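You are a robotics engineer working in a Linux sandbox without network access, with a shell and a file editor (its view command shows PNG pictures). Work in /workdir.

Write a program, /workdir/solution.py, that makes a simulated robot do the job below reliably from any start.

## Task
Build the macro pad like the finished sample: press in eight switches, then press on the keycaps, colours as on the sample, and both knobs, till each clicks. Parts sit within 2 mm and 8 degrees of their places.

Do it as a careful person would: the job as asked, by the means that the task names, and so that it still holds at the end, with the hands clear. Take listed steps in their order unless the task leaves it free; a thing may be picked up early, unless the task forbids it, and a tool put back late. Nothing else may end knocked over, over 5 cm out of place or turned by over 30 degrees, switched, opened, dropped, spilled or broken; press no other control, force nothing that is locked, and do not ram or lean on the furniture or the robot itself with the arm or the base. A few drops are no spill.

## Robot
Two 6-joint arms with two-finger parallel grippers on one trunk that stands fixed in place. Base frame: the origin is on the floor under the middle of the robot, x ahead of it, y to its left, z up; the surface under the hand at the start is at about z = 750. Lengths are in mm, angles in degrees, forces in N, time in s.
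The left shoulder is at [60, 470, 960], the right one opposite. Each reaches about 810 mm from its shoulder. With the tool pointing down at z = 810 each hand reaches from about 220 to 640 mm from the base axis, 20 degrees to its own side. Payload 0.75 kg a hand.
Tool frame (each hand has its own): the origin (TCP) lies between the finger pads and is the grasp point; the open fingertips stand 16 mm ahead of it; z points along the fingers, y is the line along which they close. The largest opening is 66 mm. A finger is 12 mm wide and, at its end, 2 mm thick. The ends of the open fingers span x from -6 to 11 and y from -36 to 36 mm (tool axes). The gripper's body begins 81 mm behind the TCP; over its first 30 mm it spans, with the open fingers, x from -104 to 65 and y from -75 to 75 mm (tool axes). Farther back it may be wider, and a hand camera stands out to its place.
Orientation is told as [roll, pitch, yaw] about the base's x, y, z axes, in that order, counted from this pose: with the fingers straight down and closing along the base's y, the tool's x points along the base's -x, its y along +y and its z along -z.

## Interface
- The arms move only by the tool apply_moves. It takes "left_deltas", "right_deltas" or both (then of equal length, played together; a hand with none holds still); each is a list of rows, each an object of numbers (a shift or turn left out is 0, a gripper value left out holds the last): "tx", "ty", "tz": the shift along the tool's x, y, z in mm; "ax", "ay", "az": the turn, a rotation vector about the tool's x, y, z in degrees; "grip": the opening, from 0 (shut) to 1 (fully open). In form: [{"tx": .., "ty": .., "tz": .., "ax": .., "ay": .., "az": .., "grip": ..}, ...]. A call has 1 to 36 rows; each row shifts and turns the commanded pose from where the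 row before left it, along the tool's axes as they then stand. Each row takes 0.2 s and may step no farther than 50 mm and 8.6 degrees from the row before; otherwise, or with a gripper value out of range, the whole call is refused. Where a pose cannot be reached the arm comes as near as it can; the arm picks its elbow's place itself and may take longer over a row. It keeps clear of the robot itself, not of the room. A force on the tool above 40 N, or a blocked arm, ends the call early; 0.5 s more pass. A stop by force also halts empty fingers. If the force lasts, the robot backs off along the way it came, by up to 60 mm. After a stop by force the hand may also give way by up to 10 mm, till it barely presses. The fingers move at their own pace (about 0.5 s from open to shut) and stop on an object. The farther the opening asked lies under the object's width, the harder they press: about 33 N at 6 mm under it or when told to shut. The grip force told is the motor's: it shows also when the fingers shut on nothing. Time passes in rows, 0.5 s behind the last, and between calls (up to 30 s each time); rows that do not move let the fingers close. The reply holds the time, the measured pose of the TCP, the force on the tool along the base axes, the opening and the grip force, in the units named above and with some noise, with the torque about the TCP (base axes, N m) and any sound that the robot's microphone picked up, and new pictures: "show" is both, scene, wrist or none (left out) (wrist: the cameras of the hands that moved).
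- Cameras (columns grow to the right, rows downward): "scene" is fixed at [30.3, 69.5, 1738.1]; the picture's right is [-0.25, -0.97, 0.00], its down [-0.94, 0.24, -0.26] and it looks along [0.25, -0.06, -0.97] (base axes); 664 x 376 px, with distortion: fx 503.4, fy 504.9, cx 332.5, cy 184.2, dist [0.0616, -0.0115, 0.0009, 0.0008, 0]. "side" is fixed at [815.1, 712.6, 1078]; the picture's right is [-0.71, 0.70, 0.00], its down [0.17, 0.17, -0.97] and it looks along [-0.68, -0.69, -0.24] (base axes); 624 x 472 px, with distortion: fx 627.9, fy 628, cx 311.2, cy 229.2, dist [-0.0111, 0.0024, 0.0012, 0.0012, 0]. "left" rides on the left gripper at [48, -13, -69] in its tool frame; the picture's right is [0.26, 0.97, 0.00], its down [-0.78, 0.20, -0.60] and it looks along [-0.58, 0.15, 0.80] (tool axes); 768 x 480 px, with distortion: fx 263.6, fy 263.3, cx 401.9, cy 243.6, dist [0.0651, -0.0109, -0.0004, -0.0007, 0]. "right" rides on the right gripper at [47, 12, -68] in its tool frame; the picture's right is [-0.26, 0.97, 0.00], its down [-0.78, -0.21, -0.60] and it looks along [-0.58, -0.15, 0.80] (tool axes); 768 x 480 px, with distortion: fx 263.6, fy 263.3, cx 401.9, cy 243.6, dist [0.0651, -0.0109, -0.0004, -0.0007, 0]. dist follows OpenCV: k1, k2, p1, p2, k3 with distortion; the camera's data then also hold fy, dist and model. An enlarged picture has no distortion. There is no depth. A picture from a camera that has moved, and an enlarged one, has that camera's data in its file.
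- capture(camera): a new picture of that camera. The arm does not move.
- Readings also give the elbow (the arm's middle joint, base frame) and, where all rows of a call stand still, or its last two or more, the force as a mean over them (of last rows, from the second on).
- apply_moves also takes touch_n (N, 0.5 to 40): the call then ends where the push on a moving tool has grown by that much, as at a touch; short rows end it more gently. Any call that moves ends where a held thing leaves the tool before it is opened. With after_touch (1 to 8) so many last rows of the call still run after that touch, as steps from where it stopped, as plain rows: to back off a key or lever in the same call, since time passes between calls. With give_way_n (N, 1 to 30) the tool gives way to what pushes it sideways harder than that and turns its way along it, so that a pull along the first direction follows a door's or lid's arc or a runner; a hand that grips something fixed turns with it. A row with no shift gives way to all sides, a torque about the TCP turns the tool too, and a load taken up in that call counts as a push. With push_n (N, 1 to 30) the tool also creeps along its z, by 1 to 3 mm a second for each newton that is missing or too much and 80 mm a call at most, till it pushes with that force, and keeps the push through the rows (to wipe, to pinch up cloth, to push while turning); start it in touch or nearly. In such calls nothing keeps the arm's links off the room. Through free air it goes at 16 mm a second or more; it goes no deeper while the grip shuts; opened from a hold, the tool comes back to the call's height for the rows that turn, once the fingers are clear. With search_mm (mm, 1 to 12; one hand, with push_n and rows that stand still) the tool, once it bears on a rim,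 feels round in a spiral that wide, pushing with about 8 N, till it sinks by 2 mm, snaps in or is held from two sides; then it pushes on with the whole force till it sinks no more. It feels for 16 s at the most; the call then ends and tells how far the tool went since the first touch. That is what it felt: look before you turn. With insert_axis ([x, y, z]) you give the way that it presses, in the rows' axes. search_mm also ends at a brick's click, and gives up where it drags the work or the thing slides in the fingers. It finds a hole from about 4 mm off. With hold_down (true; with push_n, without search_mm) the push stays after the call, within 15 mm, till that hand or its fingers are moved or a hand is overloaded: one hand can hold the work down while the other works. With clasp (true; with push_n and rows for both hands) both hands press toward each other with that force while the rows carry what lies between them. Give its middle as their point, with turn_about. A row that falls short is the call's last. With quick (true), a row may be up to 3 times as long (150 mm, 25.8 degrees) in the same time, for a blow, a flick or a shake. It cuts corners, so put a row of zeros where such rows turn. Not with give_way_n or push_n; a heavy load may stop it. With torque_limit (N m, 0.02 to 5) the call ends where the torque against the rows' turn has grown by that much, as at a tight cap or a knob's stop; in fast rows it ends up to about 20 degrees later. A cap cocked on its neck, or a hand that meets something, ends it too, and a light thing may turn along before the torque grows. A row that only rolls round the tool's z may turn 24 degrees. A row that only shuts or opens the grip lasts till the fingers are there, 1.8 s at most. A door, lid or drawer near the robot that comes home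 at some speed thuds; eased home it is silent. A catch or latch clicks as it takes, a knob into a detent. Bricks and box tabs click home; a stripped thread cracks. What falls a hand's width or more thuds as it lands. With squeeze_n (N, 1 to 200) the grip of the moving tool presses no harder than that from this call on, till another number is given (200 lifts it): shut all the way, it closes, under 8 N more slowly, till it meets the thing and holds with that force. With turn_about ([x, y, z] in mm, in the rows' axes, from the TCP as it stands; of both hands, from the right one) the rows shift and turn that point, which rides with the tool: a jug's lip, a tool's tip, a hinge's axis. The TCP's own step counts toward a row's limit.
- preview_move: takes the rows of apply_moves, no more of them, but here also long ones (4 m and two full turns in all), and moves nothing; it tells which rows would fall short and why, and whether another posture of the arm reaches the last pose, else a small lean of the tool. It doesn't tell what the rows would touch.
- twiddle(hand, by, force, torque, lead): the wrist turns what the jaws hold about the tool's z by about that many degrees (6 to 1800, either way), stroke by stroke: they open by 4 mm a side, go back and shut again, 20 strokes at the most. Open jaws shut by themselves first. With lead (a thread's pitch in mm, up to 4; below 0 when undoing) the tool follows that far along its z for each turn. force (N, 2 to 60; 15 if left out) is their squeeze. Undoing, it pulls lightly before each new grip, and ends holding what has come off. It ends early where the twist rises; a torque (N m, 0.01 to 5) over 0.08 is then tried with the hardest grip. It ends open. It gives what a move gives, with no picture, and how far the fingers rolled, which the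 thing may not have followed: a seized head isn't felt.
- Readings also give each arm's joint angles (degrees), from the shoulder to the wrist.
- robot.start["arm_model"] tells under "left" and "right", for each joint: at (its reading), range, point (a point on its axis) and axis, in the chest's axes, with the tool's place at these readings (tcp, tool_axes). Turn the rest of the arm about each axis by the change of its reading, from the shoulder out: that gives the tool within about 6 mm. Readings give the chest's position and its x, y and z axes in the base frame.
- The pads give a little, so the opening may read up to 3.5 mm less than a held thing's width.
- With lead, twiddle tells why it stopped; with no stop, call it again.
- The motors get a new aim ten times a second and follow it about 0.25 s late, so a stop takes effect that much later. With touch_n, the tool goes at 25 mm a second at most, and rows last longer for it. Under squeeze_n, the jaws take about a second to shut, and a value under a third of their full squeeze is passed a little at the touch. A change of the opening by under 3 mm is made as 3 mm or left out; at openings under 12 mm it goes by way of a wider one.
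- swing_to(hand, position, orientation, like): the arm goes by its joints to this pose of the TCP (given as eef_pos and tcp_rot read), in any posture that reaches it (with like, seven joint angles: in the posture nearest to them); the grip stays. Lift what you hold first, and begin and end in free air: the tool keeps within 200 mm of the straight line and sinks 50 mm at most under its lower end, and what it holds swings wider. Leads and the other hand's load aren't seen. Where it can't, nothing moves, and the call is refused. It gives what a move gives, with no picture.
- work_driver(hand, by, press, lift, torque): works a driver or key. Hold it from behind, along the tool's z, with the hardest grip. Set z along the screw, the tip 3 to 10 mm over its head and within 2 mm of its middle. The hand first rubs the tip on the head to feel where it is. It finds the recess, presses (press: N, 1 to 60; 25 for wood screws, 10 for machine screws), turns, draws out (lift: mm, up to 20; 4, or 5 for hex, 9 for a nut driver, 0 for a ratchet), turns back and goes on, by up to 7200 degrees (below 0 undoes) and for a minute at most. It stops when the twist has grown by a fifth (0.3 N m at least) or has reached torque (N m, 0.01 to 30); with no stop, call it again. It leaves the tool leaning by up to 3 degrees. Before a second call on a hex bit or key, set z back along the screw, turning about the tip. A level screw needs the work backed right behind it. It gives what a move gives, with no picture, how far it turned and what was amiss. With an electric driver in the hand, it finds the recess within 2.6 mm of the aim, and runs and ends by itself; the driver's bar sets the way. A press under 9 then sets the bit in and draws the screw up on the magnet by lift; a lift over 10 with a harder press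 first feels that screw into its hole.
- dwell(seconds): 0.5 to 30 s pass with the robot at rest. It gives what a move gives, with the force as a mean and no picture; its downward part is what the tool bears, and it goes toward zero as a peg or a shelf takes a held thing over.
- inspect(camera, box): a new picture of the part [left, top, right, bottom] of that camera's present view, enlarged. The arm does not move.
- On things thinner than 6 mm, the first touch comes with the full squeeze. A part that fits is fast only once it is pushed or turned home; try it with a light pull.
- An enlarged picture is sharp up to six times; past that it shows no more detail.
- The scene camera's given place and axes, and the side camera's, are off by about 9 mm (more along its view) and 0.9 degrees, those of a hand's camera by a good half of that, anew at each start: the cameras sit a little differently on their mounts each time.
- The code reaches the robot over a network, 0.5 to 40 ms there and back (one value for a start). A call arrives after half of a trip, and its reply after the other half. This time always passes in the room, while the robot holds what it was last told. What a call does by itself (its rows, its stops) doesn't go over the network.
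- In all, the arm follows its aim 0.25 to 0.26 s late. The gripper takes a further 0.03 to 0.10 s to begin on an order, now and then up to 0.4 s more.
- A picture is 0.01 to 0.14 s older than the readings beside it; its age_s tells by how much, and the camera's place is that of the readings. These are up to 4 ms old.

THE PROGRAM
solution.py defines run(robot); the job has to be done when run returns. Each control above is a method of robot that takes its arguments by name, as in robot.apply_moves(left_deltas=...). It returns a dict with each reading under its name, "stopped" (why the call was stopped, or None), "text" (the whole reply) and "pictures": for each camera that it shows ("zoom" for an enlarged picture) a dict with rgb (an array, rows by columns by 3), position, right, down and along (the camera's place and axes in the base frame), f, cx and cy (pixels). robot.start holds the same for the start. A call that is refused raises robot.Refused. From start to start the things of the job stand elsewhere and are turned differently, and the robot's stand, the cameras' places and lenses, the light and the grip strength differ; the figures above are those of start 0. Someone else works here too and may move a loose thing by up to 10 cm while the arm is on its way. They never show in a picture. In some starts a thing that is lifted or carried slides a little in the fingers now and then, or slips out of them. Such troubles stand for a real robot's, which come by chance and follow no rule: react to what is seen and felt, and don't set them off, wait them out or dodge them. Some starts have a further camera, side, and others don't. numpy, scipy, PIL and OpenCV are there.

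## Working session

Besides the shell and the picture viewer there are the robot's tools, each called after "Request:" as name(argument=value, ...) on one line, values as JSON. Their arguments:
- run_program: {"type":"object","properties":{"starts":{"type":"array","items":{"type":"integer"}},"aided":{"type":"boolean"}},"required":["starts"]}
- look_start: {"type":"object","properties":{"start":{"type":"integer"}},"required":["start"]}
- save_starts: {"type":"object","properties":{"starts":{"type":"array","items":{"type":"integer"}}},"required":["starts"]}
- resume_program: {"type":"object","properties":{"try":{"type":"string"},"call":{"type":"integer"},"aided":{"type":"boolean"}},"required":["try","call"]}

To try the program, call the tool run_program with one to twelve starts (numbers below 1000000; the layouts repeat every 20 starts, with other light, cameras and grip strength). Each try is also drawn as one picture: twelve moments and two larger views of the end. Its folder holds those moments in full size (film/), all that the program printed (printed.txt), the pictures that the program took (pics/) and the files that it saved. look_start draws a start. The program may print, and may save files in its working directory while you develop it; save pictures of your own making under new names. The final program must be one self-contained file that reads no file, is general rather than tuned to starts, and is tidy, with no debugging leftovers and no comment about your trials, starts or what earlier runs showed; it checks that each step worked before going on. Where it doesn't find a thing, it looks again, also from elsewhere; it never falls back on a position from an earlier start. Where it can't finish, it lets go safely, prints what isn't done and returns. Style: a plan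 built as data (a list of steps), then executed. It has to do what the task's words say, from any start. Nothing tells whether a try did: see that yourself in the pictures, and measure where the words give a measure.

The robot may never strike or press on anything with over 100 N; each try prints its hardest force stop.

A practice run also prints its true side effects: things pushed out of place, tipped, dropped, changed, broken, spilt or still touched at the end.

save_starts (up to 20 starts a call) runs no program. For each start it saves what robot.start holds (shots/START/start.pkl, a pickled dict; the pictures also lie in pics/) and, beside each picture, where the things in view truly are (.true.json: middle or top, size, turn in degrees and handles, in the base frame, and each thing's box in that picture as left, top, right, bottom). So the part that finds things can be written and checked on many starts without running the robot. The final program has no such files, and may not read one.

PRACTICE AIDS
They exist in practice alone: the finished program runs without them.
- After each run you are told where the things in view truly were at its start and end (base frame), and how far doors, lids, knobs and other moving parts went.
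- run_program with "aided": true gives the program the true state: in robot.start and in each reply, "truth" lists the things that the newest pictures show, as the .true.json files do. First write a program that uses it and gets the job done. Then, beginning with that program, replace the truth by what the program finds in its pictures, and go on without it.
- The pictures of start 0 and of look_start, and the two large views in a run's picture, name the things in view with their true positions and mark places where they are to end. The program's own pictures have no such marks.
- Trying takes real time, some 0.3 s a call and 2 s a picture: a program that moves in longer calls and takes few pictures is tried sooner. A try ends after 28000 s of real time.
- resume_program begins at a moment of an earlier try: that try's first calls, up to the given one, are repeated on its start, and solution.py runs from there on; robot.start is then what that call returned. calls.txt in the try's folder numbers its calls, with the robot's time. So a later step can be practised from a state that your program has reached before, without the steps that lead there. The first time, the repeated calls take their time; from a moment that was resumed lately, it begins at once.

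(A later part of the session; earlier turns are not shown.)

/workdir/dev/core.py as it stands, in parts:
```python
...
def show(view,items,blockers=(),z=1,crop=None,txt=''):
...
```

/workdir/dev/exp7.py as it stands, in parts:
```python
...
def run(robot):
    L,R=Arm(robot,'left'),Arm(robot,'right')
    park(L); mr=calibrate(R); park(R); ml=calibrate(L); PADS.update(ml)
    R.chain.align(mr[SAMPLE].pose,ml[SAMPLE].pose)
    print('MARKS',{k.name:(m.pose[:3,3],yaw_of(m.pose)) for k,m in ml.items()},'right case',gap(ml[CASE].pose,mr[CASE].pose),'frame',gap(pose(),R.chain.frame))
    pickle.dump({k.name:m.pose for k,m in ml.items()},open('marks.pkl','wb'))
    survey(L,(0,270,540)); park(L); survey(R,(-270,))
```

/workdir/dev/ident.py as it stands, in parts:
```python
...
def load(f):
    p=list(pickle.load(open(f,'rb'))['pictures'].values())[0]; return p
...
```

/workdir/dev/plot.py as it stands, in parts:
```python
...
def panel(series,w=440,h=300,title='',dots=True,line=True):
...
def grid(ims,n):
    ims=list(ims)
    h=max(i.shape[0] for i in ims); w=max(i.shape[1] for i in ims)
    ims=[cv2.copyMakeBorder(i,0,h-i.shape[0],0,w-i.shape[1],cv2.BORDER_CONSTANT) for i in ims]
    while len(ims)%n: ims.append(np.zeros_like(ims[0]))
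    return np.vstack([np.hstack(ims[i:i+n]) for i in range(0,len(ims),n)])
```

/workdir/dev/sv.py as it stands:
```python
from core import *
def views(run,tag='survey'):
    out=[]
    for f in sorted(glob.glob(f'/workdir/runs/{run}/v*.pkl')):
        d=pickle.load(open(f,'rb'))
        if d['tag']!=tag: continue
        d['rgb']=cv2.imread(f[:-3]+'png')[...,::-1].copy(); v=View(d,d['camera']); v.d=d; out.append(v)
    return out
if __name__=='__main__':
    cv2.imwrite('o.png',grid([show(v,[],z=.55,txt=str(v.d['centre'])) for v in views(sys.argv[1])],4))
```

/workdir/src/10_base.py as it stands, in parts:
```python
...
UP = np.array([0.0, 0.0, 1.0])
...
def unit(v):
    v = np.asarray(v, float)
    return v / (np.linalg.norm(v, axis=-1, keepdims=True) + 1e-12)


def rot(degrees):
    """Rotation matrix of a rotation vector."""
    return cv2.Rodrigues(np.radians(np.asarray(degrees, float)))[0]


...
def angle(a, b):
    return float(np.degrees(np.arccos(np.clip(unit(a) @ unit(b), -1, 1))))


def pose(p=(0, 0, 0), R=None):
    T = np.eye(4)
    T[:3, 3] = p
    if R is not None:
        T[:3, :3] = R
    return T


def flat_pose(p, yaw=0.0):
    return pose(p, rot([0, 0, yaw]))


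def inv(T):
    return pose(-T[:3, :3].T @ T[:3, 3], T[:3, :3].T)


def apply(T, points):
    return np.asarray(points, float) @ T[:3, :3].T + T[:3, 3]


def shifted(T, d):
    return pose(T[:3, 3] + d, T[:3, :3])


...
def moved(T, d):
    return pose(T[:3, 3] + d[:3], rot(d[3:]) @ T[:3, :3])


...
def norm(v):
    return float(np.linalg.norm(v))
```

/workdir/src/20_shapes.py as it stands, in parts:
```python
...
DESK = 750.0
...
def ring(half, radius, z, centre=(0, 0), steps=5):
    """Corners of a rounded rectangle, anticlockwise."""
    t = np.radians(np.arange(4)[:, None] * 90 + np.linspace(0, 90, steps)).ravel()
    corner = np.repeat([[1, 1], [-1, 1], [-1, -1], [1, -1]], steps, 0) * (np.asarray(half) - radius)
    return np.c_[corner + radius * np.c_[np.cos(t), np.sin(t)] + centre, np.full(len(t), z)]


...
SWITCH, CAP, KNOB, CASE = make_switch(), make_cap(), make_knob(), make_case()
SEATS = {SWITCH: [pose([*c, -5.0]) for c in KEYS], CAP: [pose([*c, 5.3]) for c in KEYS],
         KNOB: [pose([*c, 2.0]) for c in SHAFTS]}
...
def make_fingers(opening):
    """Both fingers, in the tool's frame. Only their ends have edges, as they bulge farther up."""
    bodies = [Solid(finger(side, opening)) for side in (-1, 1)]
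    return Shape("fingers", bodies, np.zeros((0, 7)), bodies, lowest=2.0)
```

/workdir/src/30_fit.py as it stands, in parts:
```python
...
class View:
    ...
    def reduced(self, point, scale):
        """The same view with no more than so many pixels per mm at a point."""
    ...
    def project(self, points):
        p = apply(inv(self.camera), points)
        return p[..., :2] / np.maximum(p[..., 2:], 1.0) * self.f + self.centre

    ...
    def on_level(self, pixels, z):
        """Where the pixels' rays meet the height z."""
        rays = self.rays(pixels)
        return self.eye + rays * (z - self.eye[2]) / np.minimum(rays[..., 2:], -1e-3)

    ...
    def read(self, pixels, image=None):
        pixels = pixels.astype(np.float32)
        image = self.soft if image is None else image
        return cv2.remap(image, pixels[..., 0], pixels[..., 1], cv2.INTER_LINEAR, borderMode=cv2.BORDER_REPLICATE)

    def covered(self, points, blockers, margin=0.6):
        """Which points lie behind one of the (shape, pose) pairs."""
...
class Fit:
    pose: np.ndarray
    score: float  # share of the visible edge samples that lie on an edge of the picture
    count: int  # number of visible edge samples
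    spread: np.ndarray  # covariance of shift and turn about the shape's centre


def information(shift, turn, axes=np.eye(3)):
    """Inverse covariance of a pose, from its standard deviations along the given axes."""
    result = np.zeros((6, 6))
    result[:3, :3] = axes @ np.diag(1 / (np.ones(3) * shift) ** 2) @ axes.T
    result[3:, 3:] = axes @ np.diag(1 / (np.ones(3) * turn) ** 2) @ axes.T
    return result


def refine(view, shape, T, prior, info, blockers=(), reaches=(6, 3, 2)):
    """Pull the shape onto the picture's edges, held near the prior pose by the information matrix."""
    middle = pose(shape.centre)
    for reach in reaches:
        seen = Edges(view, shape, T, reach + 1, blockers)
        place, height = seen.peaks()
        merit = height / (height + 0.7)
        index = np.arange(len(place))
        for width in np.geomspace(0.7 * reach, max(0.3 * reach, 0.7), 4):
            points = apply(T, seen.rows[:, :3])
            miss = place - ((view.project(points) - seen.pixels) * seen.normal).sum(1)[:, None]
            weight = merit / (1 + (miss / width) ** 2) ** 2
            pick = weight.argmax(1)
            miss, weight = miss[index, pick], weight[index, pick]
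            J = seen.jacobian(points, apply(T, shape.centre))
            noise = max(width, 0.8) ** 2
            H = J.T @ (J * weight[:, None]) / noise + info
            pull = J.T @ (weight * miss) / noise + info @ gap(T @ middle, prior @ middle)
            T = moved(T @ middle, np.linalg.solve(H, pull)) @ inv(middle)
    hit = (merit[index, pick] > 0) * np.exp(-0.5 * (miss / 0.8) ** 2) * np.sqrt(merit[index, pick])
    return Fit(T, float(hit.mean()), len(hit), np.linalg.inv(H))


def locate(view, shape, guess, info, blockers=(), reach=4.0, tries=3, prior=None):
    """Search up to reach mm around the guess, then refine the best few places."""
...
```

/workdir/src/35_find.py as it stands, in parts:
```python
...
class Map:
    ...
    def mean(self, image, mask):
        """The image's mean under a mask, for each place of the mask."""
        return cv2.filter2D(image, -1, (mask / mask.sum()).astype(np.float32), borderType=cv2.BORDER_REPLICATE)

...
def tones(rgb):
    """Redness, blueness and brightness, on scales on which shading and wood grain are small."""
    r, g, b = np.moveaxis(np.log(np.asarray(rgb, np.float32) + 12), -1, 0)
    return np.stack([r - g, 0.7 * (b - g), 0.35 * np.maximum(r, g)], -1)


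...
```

```bash
cd /workdir; for f in runs/017*; do echo $f $(ls $f/v*.png | wc -l); grep -E "^(fingers|MARKS|the |Trace)" $f/log.txt | cut -c1-240; cat $f/printed.txt | tail -3; done
```

```text
runs/017_start22 89
fingers 0.78 86 [ 1.05 -0.04 -0.79  0.06 -0.3  -0.52] misfit 3.622693096268646 
fingers 0.89 86 [ 0.06  0.46  0.16 -0.05 -0.25 -0.2 ] misfit 1.6092968283593843 
MARKS {'case': (array([397.74, 120.6 , 768.  ]), -80.67852532559435), 'sample': (array([404.43, -38.55, 768.  ]), -89.19973143497685)} right case [-0.76  0.15  0.    0.    0.   -0.01] frame [-15.86   3.44   0.     0.     0.     2.11]
runs/017_start24 90
fingers 0.78 86 [ 0.25 -0.33 -0.13 -0.   -0.1   0.18] misfit 3.516052157233649 
fingers 0.9 86 [-0.02  0.91 -0.13  0.04 -0.13  0.39] misfit 2.375811703296959 
MARKS {'case': (array([420.31, 152.02, 768.  ]), -85.95942443213436), 'sample': (array([404.42, -46.97, 768.  ]), -90.25668087390301)} right case [ 0.11 -0.55  0.    0.    0.   -0.09] frame [ 9.57 -1.93  0.    0.    0.   -0.5 ]
runs/017_start25 95
the right hand can't look at [440. 220. 768.]
fingers 0.8 86 [ 0.51  0.03 -1.7   0.01  0.01  0.22] misfit 2.8649914610989393 
fingers 0.86 86 [ 0.25  0.39 -0.45  0.28 -0.26 -0.14] misfit 1.976814654045753 
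MARKS {'case': (array([447.55, 228.46, 768.  ]), -89.9857608528936), 'sample': (array([456.09,  53.13, 768.  ]), -90.03814259502323)} right case [ 0.58 -0.46  0.    0.    0.   -0.13] frame [ 1.82 -3.78  0.    0.    0.    0.99]
runs/017_start26 84
fingers 0.78 86 [ 1.07  0.75 -0.32  0.13 -0.07 -0.02] misfit 2.3595442583387736 
fingers 0.9 86 [ 1.09  0.27 -1.09 -0.01 -0.18 -0.22] misfit 1.7212173855186035 
MARKS {'sample': (array([454.69,  17.82, 768.  ]), -88.84738364702413), 'case': (array([389.35, 176.72, 768.  ]), -170.69133993784732)} right case [ 0.28 -0.25  0.    0.    0.   -0.1 ] frame [8.64 5.42 0.   0.   0.   0.87]
runs/017_start28 89
fingers 0.75 86 [ 0.5   0.   -0.37  0.16 -0.08 -0.15] misfit 3.7245315884279315 
fingers 0.87 86 [ 0.78  0.81  0.24  0.01  0.01 -0.23] misfit 1.8902996269667822 
MARKS {'case': (array([408.  ,  95.43, 768.  ]), -86.92226284950563), 'sample': (array([418.46, -84.21, 768.  ]), -88.52524282671071)} right case [-0.27 -0.21  0.    0.    0.   -0.01] frame [21.9   0.24  0.    0.    0.    0.91]
runs/017_start31 84
fingers 0.8 86 [ 0.6  -0.45 -0.27  0.06 -0.17 -0.52] misfit 2.875867622547262 
fingers 0.92 86 [-0.14 -0.05 -0.77 -0.06 -0.09 -0.26] misfit 2.268394311716418 
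MARKS {'case': (array([463.09,  17.29, 768.  ]), -82.2913602103492), 'sample': (array([ 465.08, -138.94,  768.  ]), -89.21618379280484)} right case [ 0.11 -0.98  0.    0.    0.    0.05] frame [17.55  0.43  0.    0.    0.    0.9 ]
runs/017_start32 93
fingers 0.8 75 [ 1.13 -0.53 -0.19 -0.11 -0.12  0.06] misfit 2.8248207914223236 
fingers 0.88 86 [ 0.41  0.23 -0.14  0.05 -0.15 -0.35] misfit 2.1556144321580044 
MARKS {'case': (array([325.67, 113.8 , 768.  ]), 40.47031441319183), 'sample': (array([411.41, -45.47, 768.  ]), -89.87922294642397)} right case [ 0.42 -0.27  0.    0.    0.    0.09] frame [-1.7   1.57  0.    0.    0.    0.98]
runs/017_start34 91
fingers 0.78 86 [ 0.93 -0.59 -0.    0.09 -0.11 -0.12] misfit 4.824494895814516 
fingers 0.82 86 [ 0.   -0.44  1.04 -0.26 -0.16  0.15] misfit 1.9488309165259166 
MARKS {'case': (array([431.34,  99.47, 768.  ]), -88.75606428658466), 'sample': (array([420.67, -87.64, 768.  ]), -89.19652847644056)} right case [-0.04 -0.56  0.    0.    0.   -0.04] frame [7.49 2.99 0.   0.   0.   1.41]
runs/017_start38 87
fingers 0.79 86 [ 1.12  0.41 -1.13  0.07 -0.19 -0.09] misfit 3.2338380154313846 
fingers 0.86 86 [ 0.7  -0.49 -0.7   0.   -0.19  0.25] misfit 1.3982221564911563 
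MARKS {'case': (array([395.36, 161.5 , 768.  ]), -92.00244821569257), 'sample': (array([401.22, -48.01, 768.  ]), -90.46180477158497)} right case [ 0.24 -0.3   0.    0.    0.   -0.04] frame [-3.34  1.8   0.    0.    0.   -0.01]
runs/017_start39 86
fingers 0.82 86 [ 0.6   0.64 -0.05  0.06 -0.04  0.11] misfit 2.845408677667614 
fingers 0.89 86 [ 1.24 -0.79  0.84 -0.06 -0.11  0.11] misfit 2.1900504206790328 
MARKS {'case': (array([399.41, 113.4 , 768.  ]), 88.93169904310663), 'sample': (array([ 454.5 , -102.34,  768.  ]), -90.81624355912533)} right case [ 0.78 -0.95  0.    0.    0.    0.01] frame [ 2.53 -0.86  0.    0.    0.   -0.64]
```

```bash
cd /workdir; cat >> src/35_find.py <<'E'
def upright(shape, point):
    """Poses of a part that stands with its middle at a point, at every turn that looks different."""
    return [flat_pose(point - shape.centre, yaw) for yaw in ([0] if shape is KNOB else [0, 30, 60])]


def tilted(shape, T, degrees, ways):
    """The pose tilted about the part's middle in so many directions."""
    turns = [rot([0, 0, yaw]) @ [degrees, 0, 0] for yaw in np.arange(ways) * 360 / ways]
    return [moved(T @ pose(shape.centre), np.r_[0, 0, 0, turn]) @ pose(-shape.centre) for turn in turns]


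def fit_part(view, shape, guesses, blockers=(), reach=6.0, depths=(0,), slack=(2.0, 6.0)):
    """The best fit from several guesses, each tried at several depths. The slack is in height and in tilt."""
    centre = apply(guesses[0], shape.centre)
    coarse = view.reduced(centre, 3.0)
    held = information([10, 10, 0.5 * slack[0]], [0.5 * slack[1], 0.5 * slack[1], 15])
    loose = information([10, 10, 2 * slack[0]], [slack[1], slack[1], 15])
    fits = [locate(coarse, shape, shifted(guess, depth * unit(centre - view.eye)), held, blockers, reach, 2)
            for guess in guesses for depth in depths]
    fits = sorted(fits, key=lambda f: -f.score)[:3]
    for finer in dict.fromkeys([view.reduced(centre, 6.0), view]):
        fits = [refine(finer, shape, fit.pose, fit.pose, loose, blockers) for fit in fits]
    return max(fits, key=lambda f: f.score)


def colour_at(view, T, points, blockers=()):
    """The median colour of points of a thing."""
    points = apply(T, points)
    points = points[~view.covered(points, blockers)]
    return np.median(view.read(view.project(points)[None], view.rgb)[0], axis=0) if len(points) else np.full(3, np.nan)


E
cd dev; cat > p3.py <<'E'
from sv import *
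import json
from multiprocessing import Pool
def truth(run):
    s=int(run.split('start')[1])%20
    T=json.load(open(glob.glob(f'/workdir/shots/{s}/pics/*scene*.true.json')[0]))['things']
    c=[t for t in T if 'case' in t['name']][0]; m=pickle.load(open(f'/workdir/runs/{run}/marks.pkl','rb'))['case']
    A=m@inv(flat_pose([*c['centre'][:2],768],c['yaw']))
    return [(t['name'],apply(A,t['centre']),t['tilt']) for t in T if t is not c]
def work(run):
    tr=truth(run); out=[]
    for v in views(run,'spot'):
        p=v.d['centre']; b=[(make_fingers(66),v.d['tool'])]; fs={}; t=time.time()
        for sh in (SWITCH,CAP,KNOB):
            try: fs[sh]=fit_part(v,sh,upright(sh,v.on_level(v.project(p),DESK+2+sh.centre[2])),b,reach=7)
            except Lost: pass
        if not fs: continue
        sh=max(fs,key=lambda k:fs[k].score); f=fs[sh]; c=apply(f.pose,sh.centre)
        n=min(tr,key=lambda t:norm((t[1]-c)[:2])); lab=n[0].split()[0]+(f'T{n[2]}' if n[2]>3 else '') if norm((n[1]-c)[:2])<14 else '-'
        col=colour_at(v,f.pose,ring(4.7,1,sh.height if sh is not SWITCH else 11.6))
        im=show(v,[(sh,f.pose)],b,z=.8,crop=60,txt=f'{sh.name[:2]} {f.score:.2f} {lab}')
        out.append(dict(run=run,lab=lab,shape=sh.name,score=f.score,count=f.count,scores={k.name:x.score for k,x in fs.items()},im=im,col=col,t=time.time()-t,z=f.pose[2,3],tilt=angle(f.pose[:3,2],UP),p=c,off=norm((c-v.on_level(v.project(p),c[2]))[:2])))
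    return out
if __name__=='__main__':
    runs=[r.split('/')[-1] for r in sorted(glob.glob('/workdir/runs/017*'))]
    R=sum(Pool(2).map(work,runs),[]); pickle.dump(R,open('p3.pkl','wb'))
    print(len(R),np.mean([r['t'] for r in R]))
    for lab in sorted({r['lab'] for r in R}):
        for sh in ('switch','cap','knob'):
            s=np.array([r['score'] for r in R if r['lab']==lab and r['shape']==sh])
            if len(s): print(lab,sh,len(s),np.percentile(s,[0,10,25,50,75,90,100]))
E
OMP_NUM_THREADS=1 OPENBLAS_NUM_THREADS=1 python3 p3.py
```

```text
718 0.14786902709259628
- switch 10 [0.14 0.27 0.3  0.35 0.45 0.48 0.59]
- cap 417 [0.1  0.21 0.25 0.32 0.48 0.73 0.85]
- knob 58 [0.11 0.14 0.25 0.76 0.81 0.84 0.89]
key switch 122 [0.55 0.61 0.64 0.67 0.71 0.73 0.78]
key cap 3 [0.37 0.38 0.4  0.44 0.47 0.48 0.5 ]
keyT23 switch 2 [0.42 0.43 0.44 0.47 0.49 0.51 0.52]
keyT23 cap 1 [0.49 0.49 0.49 0.49 0.49 0.49 0.49]
red cap 7 [0.72 0.72 0.73 0.76 0.76 0.79 0.82]
redT17 cap 1 [0.49 0.49 0.49 0.49 0.49 0.49 0.49]
redT20 cap 2 [0.45 0.48 0.52 0.59 0.66 0.7  0.73]
redT21 cap 2 [0.68 0.69 0.69 0.69 0.69 0.69 0.69]
redT23 cap 2 [0.28 0.33 0.4  0.53 0.66 0.73 0.78]
redT27 cap 2 [0.4  0.41 0.44 0.48 0.52 0.54 0.56]
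teal switch 1 [0.34 0.34 0.34 0.34 0.34 0.34 0.34]
teal cap 30 [0.69 0.75 0.77 0.79 0.83 0.85 0.88]
tealT16 cap 2 [0.47 0.5  0.55 0.63 0.71 0.76 0.79]
tealT21 cap 1 [0.51 0.51 0.51 0.51 0.51 0.51 0.51]
white cap 25 [0.34 0.72 0.75 0.81 0.84 0.86 0.88]
whiteT18 cap 1 [0.74 0.74 0.74 0.74 0.74 0.74 0.74]
whiteT25 cap 2 [0.33 0.36 0.4  0.46 0.52 0.56 0.58]
whiteT26 cap 1 [0.53 0.53 0.53 0.53 0.53 0.53 0.53]
yellow cap 26 [0.22 0.72 0.75 0.77 0.81 0.83 0.85]
```

```bash
cd /workdir/dev; cat > p4.py <<'E'
from core import *
R=pickle.load(open('p3.pkl','rb'))
A=sorted([r for r in R if r['lab']=='-' and r['score']>.44 and not (r['shape']=='knob' and r['score']>.7)],key=lambda r:-r['score'])
B=[r for r in R if r['lab']!='-' and r['score']<.6]
print(len(A),len(B))
cv2.imwrite('o.png',grid([r['im'] for r in A[:126]+B],14))
E
python3 p4.py
```

```text
129 29
```

View /workdir/dev/o.png

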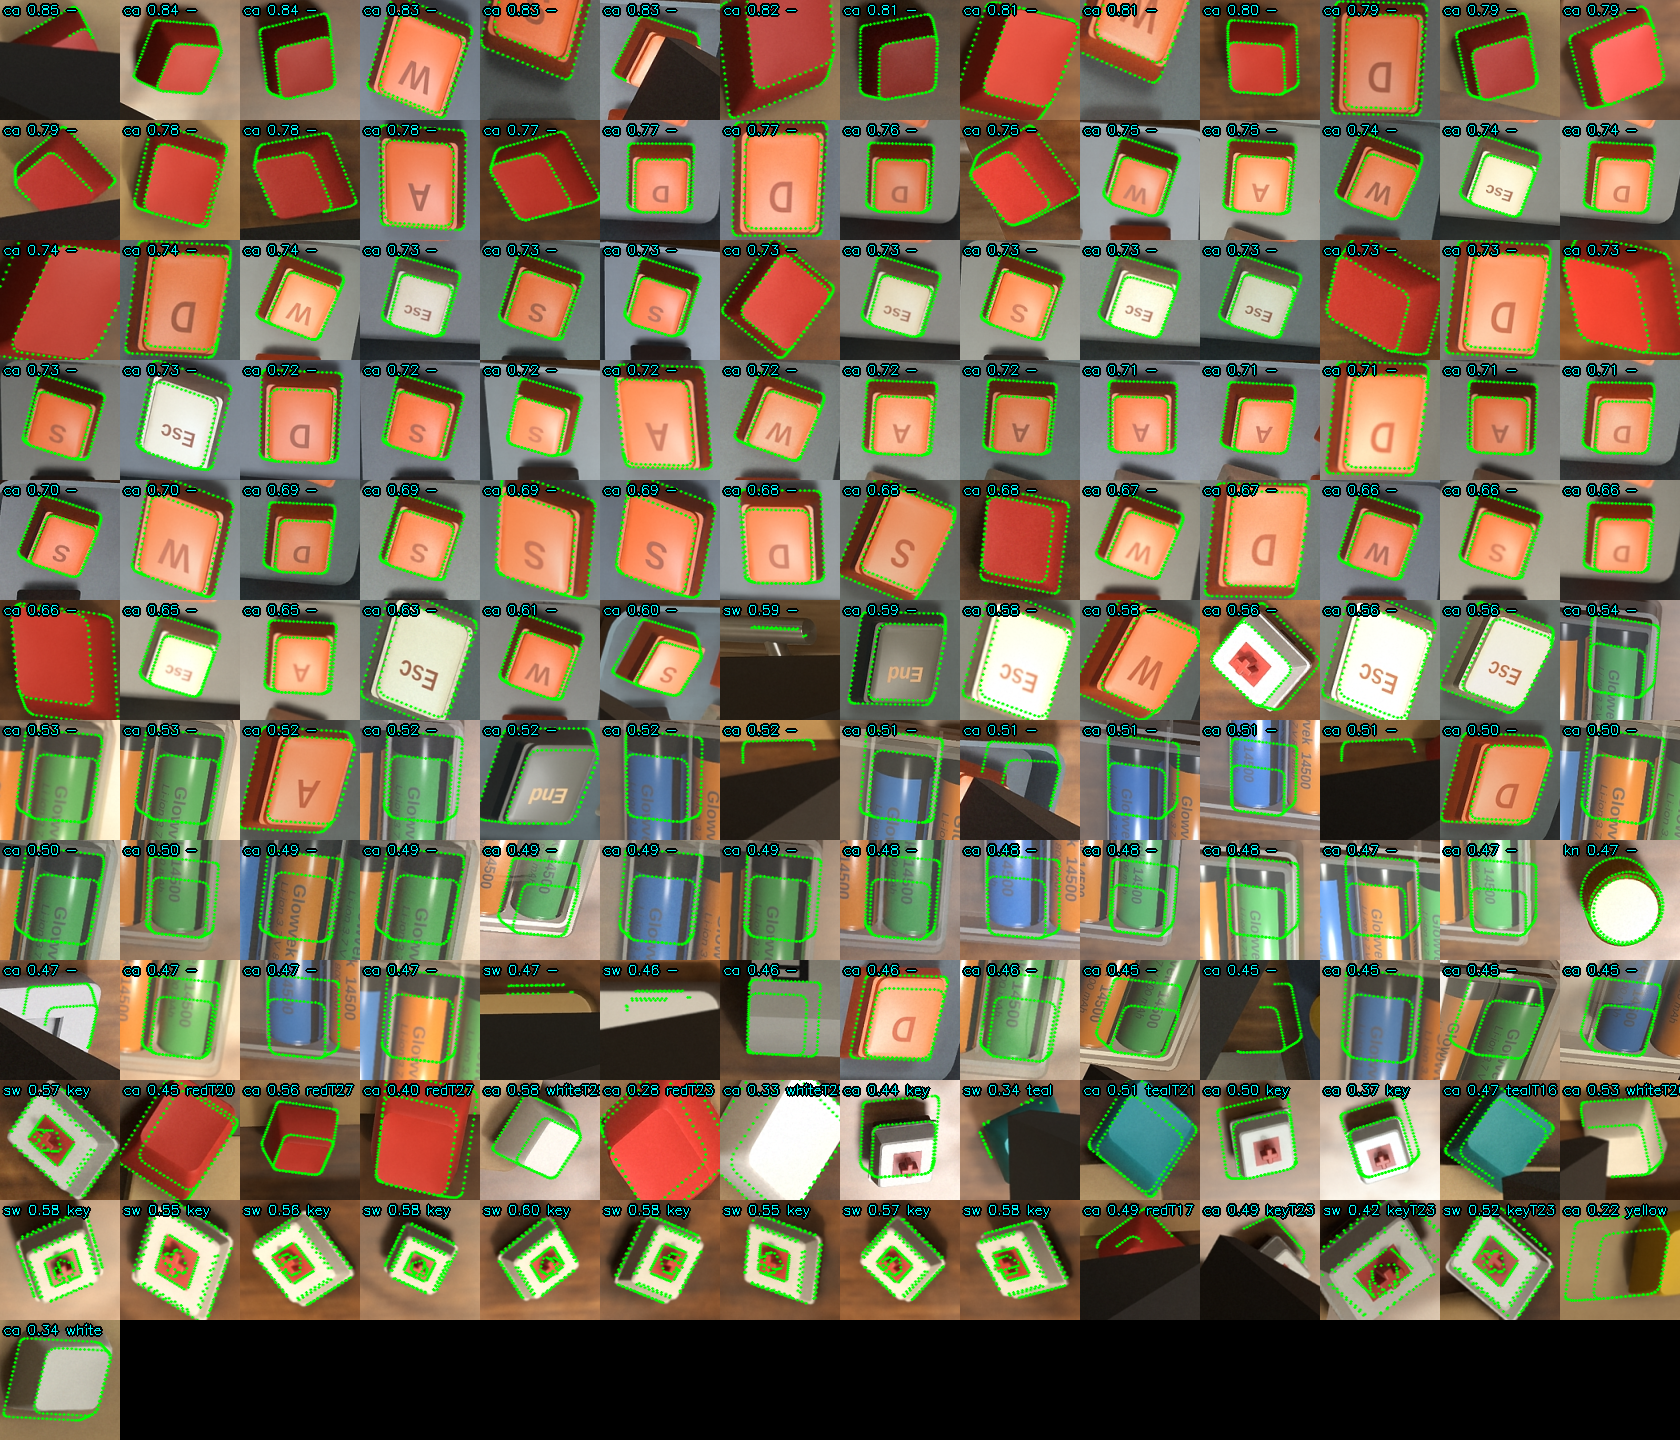

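```bash
cd /workdir; python3 - <<'E'
s=open('src/30_fit.py').read()
s=s.replace("    count: int  # number of visible edge samples\n","    visible: float  # share of the edge samples that nothing else hides\n")
s=s.replace("return Fit(T, float(hit.mean()), len(hit), np.linalg.inv(H))","return Fit(T, float(hit.mean()), len(hit) / seen.total, np.linalg.inv(H))")
open('src/30_fit.py','w').write(s)
s=open('src/35_find.py').read()
s=s[:s.index('def colour_at')]+'''def face(view, T, height, half=5.0):
    """The colours on a square in the middle of a part's top, 0.25 mm apart."""
    steps = np.arange(-half, half + 0.1, 0.25)
    points = np.stack(np.meshgrid(steps, steps, [height]), -1)[:, :, 0]
    return view.read(view.project(apply(T, points)), view.rgb)


def hue(view, T):
    """The colour of a cap's top, whatever its brightness."""
    return tones(np.median(face(view, T, CAP.height), axis=(0, 1)))[:2]


def lettering(view, T):
    """How strongly thin strokes show on a cap's top."""
    grey = cv2.GaussianBlur(np.log(face(view, T, CAP.height, 5.5).mean(-1, dtype=np.float32) + 20), (0, 0), 1.0)
    size = np.ones((7, 7))
    return np.percentile(cv2.morphologyEx(grey, cv2.MORPH_CLOSE, size) - cv2.morphologyEx(grey, cv2.MORPH_OPEN, size), 96)


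'''
open('src/35_find.py','w').write(s)
s=open('dev/p3.py').read()
s=s.replace("""        if not fs: continue
""","""        if not fs: continue
        if .27<max(f.score for f in fs.values())<.68:
            for sh in fs:
                if fs[sh].score>.25:
                    try: fs[sh]=max(fs[sh],fit_part(v,sh,[T for g in upright(sh,v.on_level(v.project(p),DESK+4+sh.centre[2])) for T in tilted(sh,g,22,6)],b,reach=7,slack=(2,12)),key=lambda f:f.score)
                    except Lost: pass
""").replace("count=f.count","visible=f.visible,hue=hue(v,f.pose),let=lettering(v,f.pose)").replace("col=colour_at(v,f.pose,ring(4.7,1,sh.height if sh is not SWITCH else 11.6))","col=np.median(face(v,f.pose,sh.height),axis=(0,1))").replace("r['shape']==sh])","r['shape']==sh and r['visible']>.75])")
open('dev/p3.py','w').write(s)
E
cd dev; OMP_NUM_THREADS=1 OPENBLAS_NUM_THREADS=1 python3 p3.py; cat > p5.py <<'E'
from sv import *
R=pickle.load(open('p3.pkl','rb'))
C=[r for r in R if r['shape']=='cap' and r['score']>.55 and r['visible']>.75]
ser=[]
for lab in ('-','teal','red','yellow','white'):
    c=[r for r in C if r['lab'].startswith(lab)]; ser.append((np.array([r['hue'][0] for r in c]),np.array([r['hue'][1] for r in c])))
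    print(lab,np.sort([r['let'] for r in c]))
H=[]
for run in sorted(glob.glob('/workdir/runs/017*')):
    for v in views(run.split('/')[-1],'sample'):
        H+=[hue(v,v.d['centre']@s) for s in SEATS[CAP]]
H=np.array(H)
cv2.imwrite('o.png',grid([panel(ser,600,500,'loose',line=False),panel([(H[:,0],H[:,1])],600,500,'sample',line=False)],2))
print([(r['lab'],round(r['tilt']),round(r['score'],2),round(r['z'],1)) for r in R if 'T' in r['lab']])
print('flat tilt',np.percentile([r['tilt'] for r in R if r['lab']!='-' and 'T' not in r['lab'] and r['score']>.55],[50,90,99,100]),'off',np.percentile([r['off'] for r in R if r['lab']!='-' and r['score']>.55],[50,90,99,100]))
E
python3 p5.py
```

```text
718 0.33938008463814395
- switch 1 [0.14 0.14 0.14 0.14 0.14 0.14 0.14]
- cap 348 [0.12 0.21 0.25 0.38 0.54 0.73 0.84]
- knob 52 [0.11 0.17 0.25 0.76 0.82 0.84 0.89]
key switch 121 [0.55 0.61 0.64 0.67 0.71 0.73 0.78]
key cap 1 [0.59 0.59 0.59 0.59 0.59 0.59 0.59]
keyT23 switch 2 [0.68 0.68 0.69 0.69 0.69 0.69 0.69]
red cap 7 [0.72 0.72 0.73 0.76 0.76 0.79 0.82]
redT20 cap 2 [0.73 0.73 0.74 0.74 0.75 0.76 0.76]
redT21 cap 2 [0.68 0.69 0.69 0.69 0.69 0.69 0.69]
redT23 cap 2 [0.78 0.78 0.78 0.78 0.78 0.78 0.78]
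redT27 cap 2 [0.74 0.74 0.75 0.77 0.79 0.8  0.8 ]
teal cap 26 [0.69 0.75 0.78 0.79 0.83 0.85 0.86]
tealT16 cap 2 [0.75 0.75 0.76 0.77 0.78 0.79 0.79]
tealT21 cap 1 [0.76 0.76 0.76 0.76 0.76 0.76 0.76]
white cap 25 [0.68 0.73 0.76 0.81 0.84 0.86 0.88]
whiteT25 cap 2 [0.79 0.79 0.8  0.81 0.82 0.83 0.83]
yellow cap 25 [0.22 0.72 0.75 0.77 0.8  0.83 0.85]
- [0.01 0.01 0.01 0.01 0.01 0.01 0.01 0.01 0.01 0.01 0.02 0.02 0.02 0.02 0.02 0.02 0.02 0.08 0.1  0.11 0.11 0.12 0.13 0.14 0.14 0.15 0.15 0.16 0.16 0.17 0.17 0.17 0.17 0.17 0.17 0.17 0.18 0.18 0.18
 0.18 0.18 0.19 0.19 0.19 0.19 0.19 0.19 0.2  0.2  0.2  0.2  0.2  0.21 0.21 0.21 0.21 0.22 0.22 0.22 0.23 0.23 0.23 0.23 0.23 0.23 0.23 0.24 0.24 0.24 0.25 0.25 0.25 0.25 0.26 0.26 0.27 0.27 0.27
 0.28 0.29 0.32 0.36]
teal [0.01 0.01 0.01 0.01 0.01 0.01 0.01 0.01 0.01 0.01 0.01 0.01 0.01 0.01 0.01 0.01 0.01 0.01 0.01 0.01 0.02 0.02 0.02 0.02 0.02 0.02 0.02 0.02 0.02]
red [0.01 0.01 0.01 0.01 0.01 0.01 0.01 0.01 0.02 0.02 0.02 0.02 0.02 0.02 0.02]
yellow [0.01 0.01 0.01 0.01 0.01 0.01 0.01 0.01 0.01 0.01 0.01 0.01 0.01 0.01 0.01 0.01 0.01 0.01 0.01 0.01 0.01 0.01 0.02 0.02]
white [0.   0.   0.   0.01 0.01 0.01 0.01 0.01 0.01 0.01 0.01 0.01 0.01 0.01 0.01 0.01 0.01 0.01 0.01 0.01 0.01 0.01 0.01 0.01 0.01 0.01 0.01]
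[('redT20', 19, 0.73, np.float64(754.3)), ('redT20', 21, 0.76, np.float64(755.5)), ('redT27', 25, 0.8, np.float64(754.1)), ('redT27', 26, 0.74, np.float64(755.1)), ('redT23', 23, 0.78, np.float64(756.4)), ('whiteT25', 25, 0.83, np.float64(755.9)), ('redT23', 25, 0.78, np.float64(755.3)), ('whiteT25', 26, 0.79, np.float64(756.0)), ('tealT21', 22, 0.76, np.float64(752.5)), ('tealT16', 16, 0.79, np.float64(753.7)), ('tealT16', 16, 0.75, np.float64(754.2)), ('whiteT26', 26, 0.79, np.float64(759.3)), ('redT17', 17, 0.84, np.float64(754.4)), ('keyT23', 30, 0.67, np.float64(754.7)), ('keyT23', 23, 0.69, np.float64(755.0)), ('keyT23', 22, 0.68, np.float64(757.1)), ('whiteT18', 3, 0.74, np.float64(753.2)), ('redT21', 20, 0.68, np.float64(754.3)), ('redT21', 21, 0.69, np.float64(755.1))]
flat tilt [ 0.75  1.27  4.96 18.53] off [ 0.99  5.21 10.18 11.15]
```

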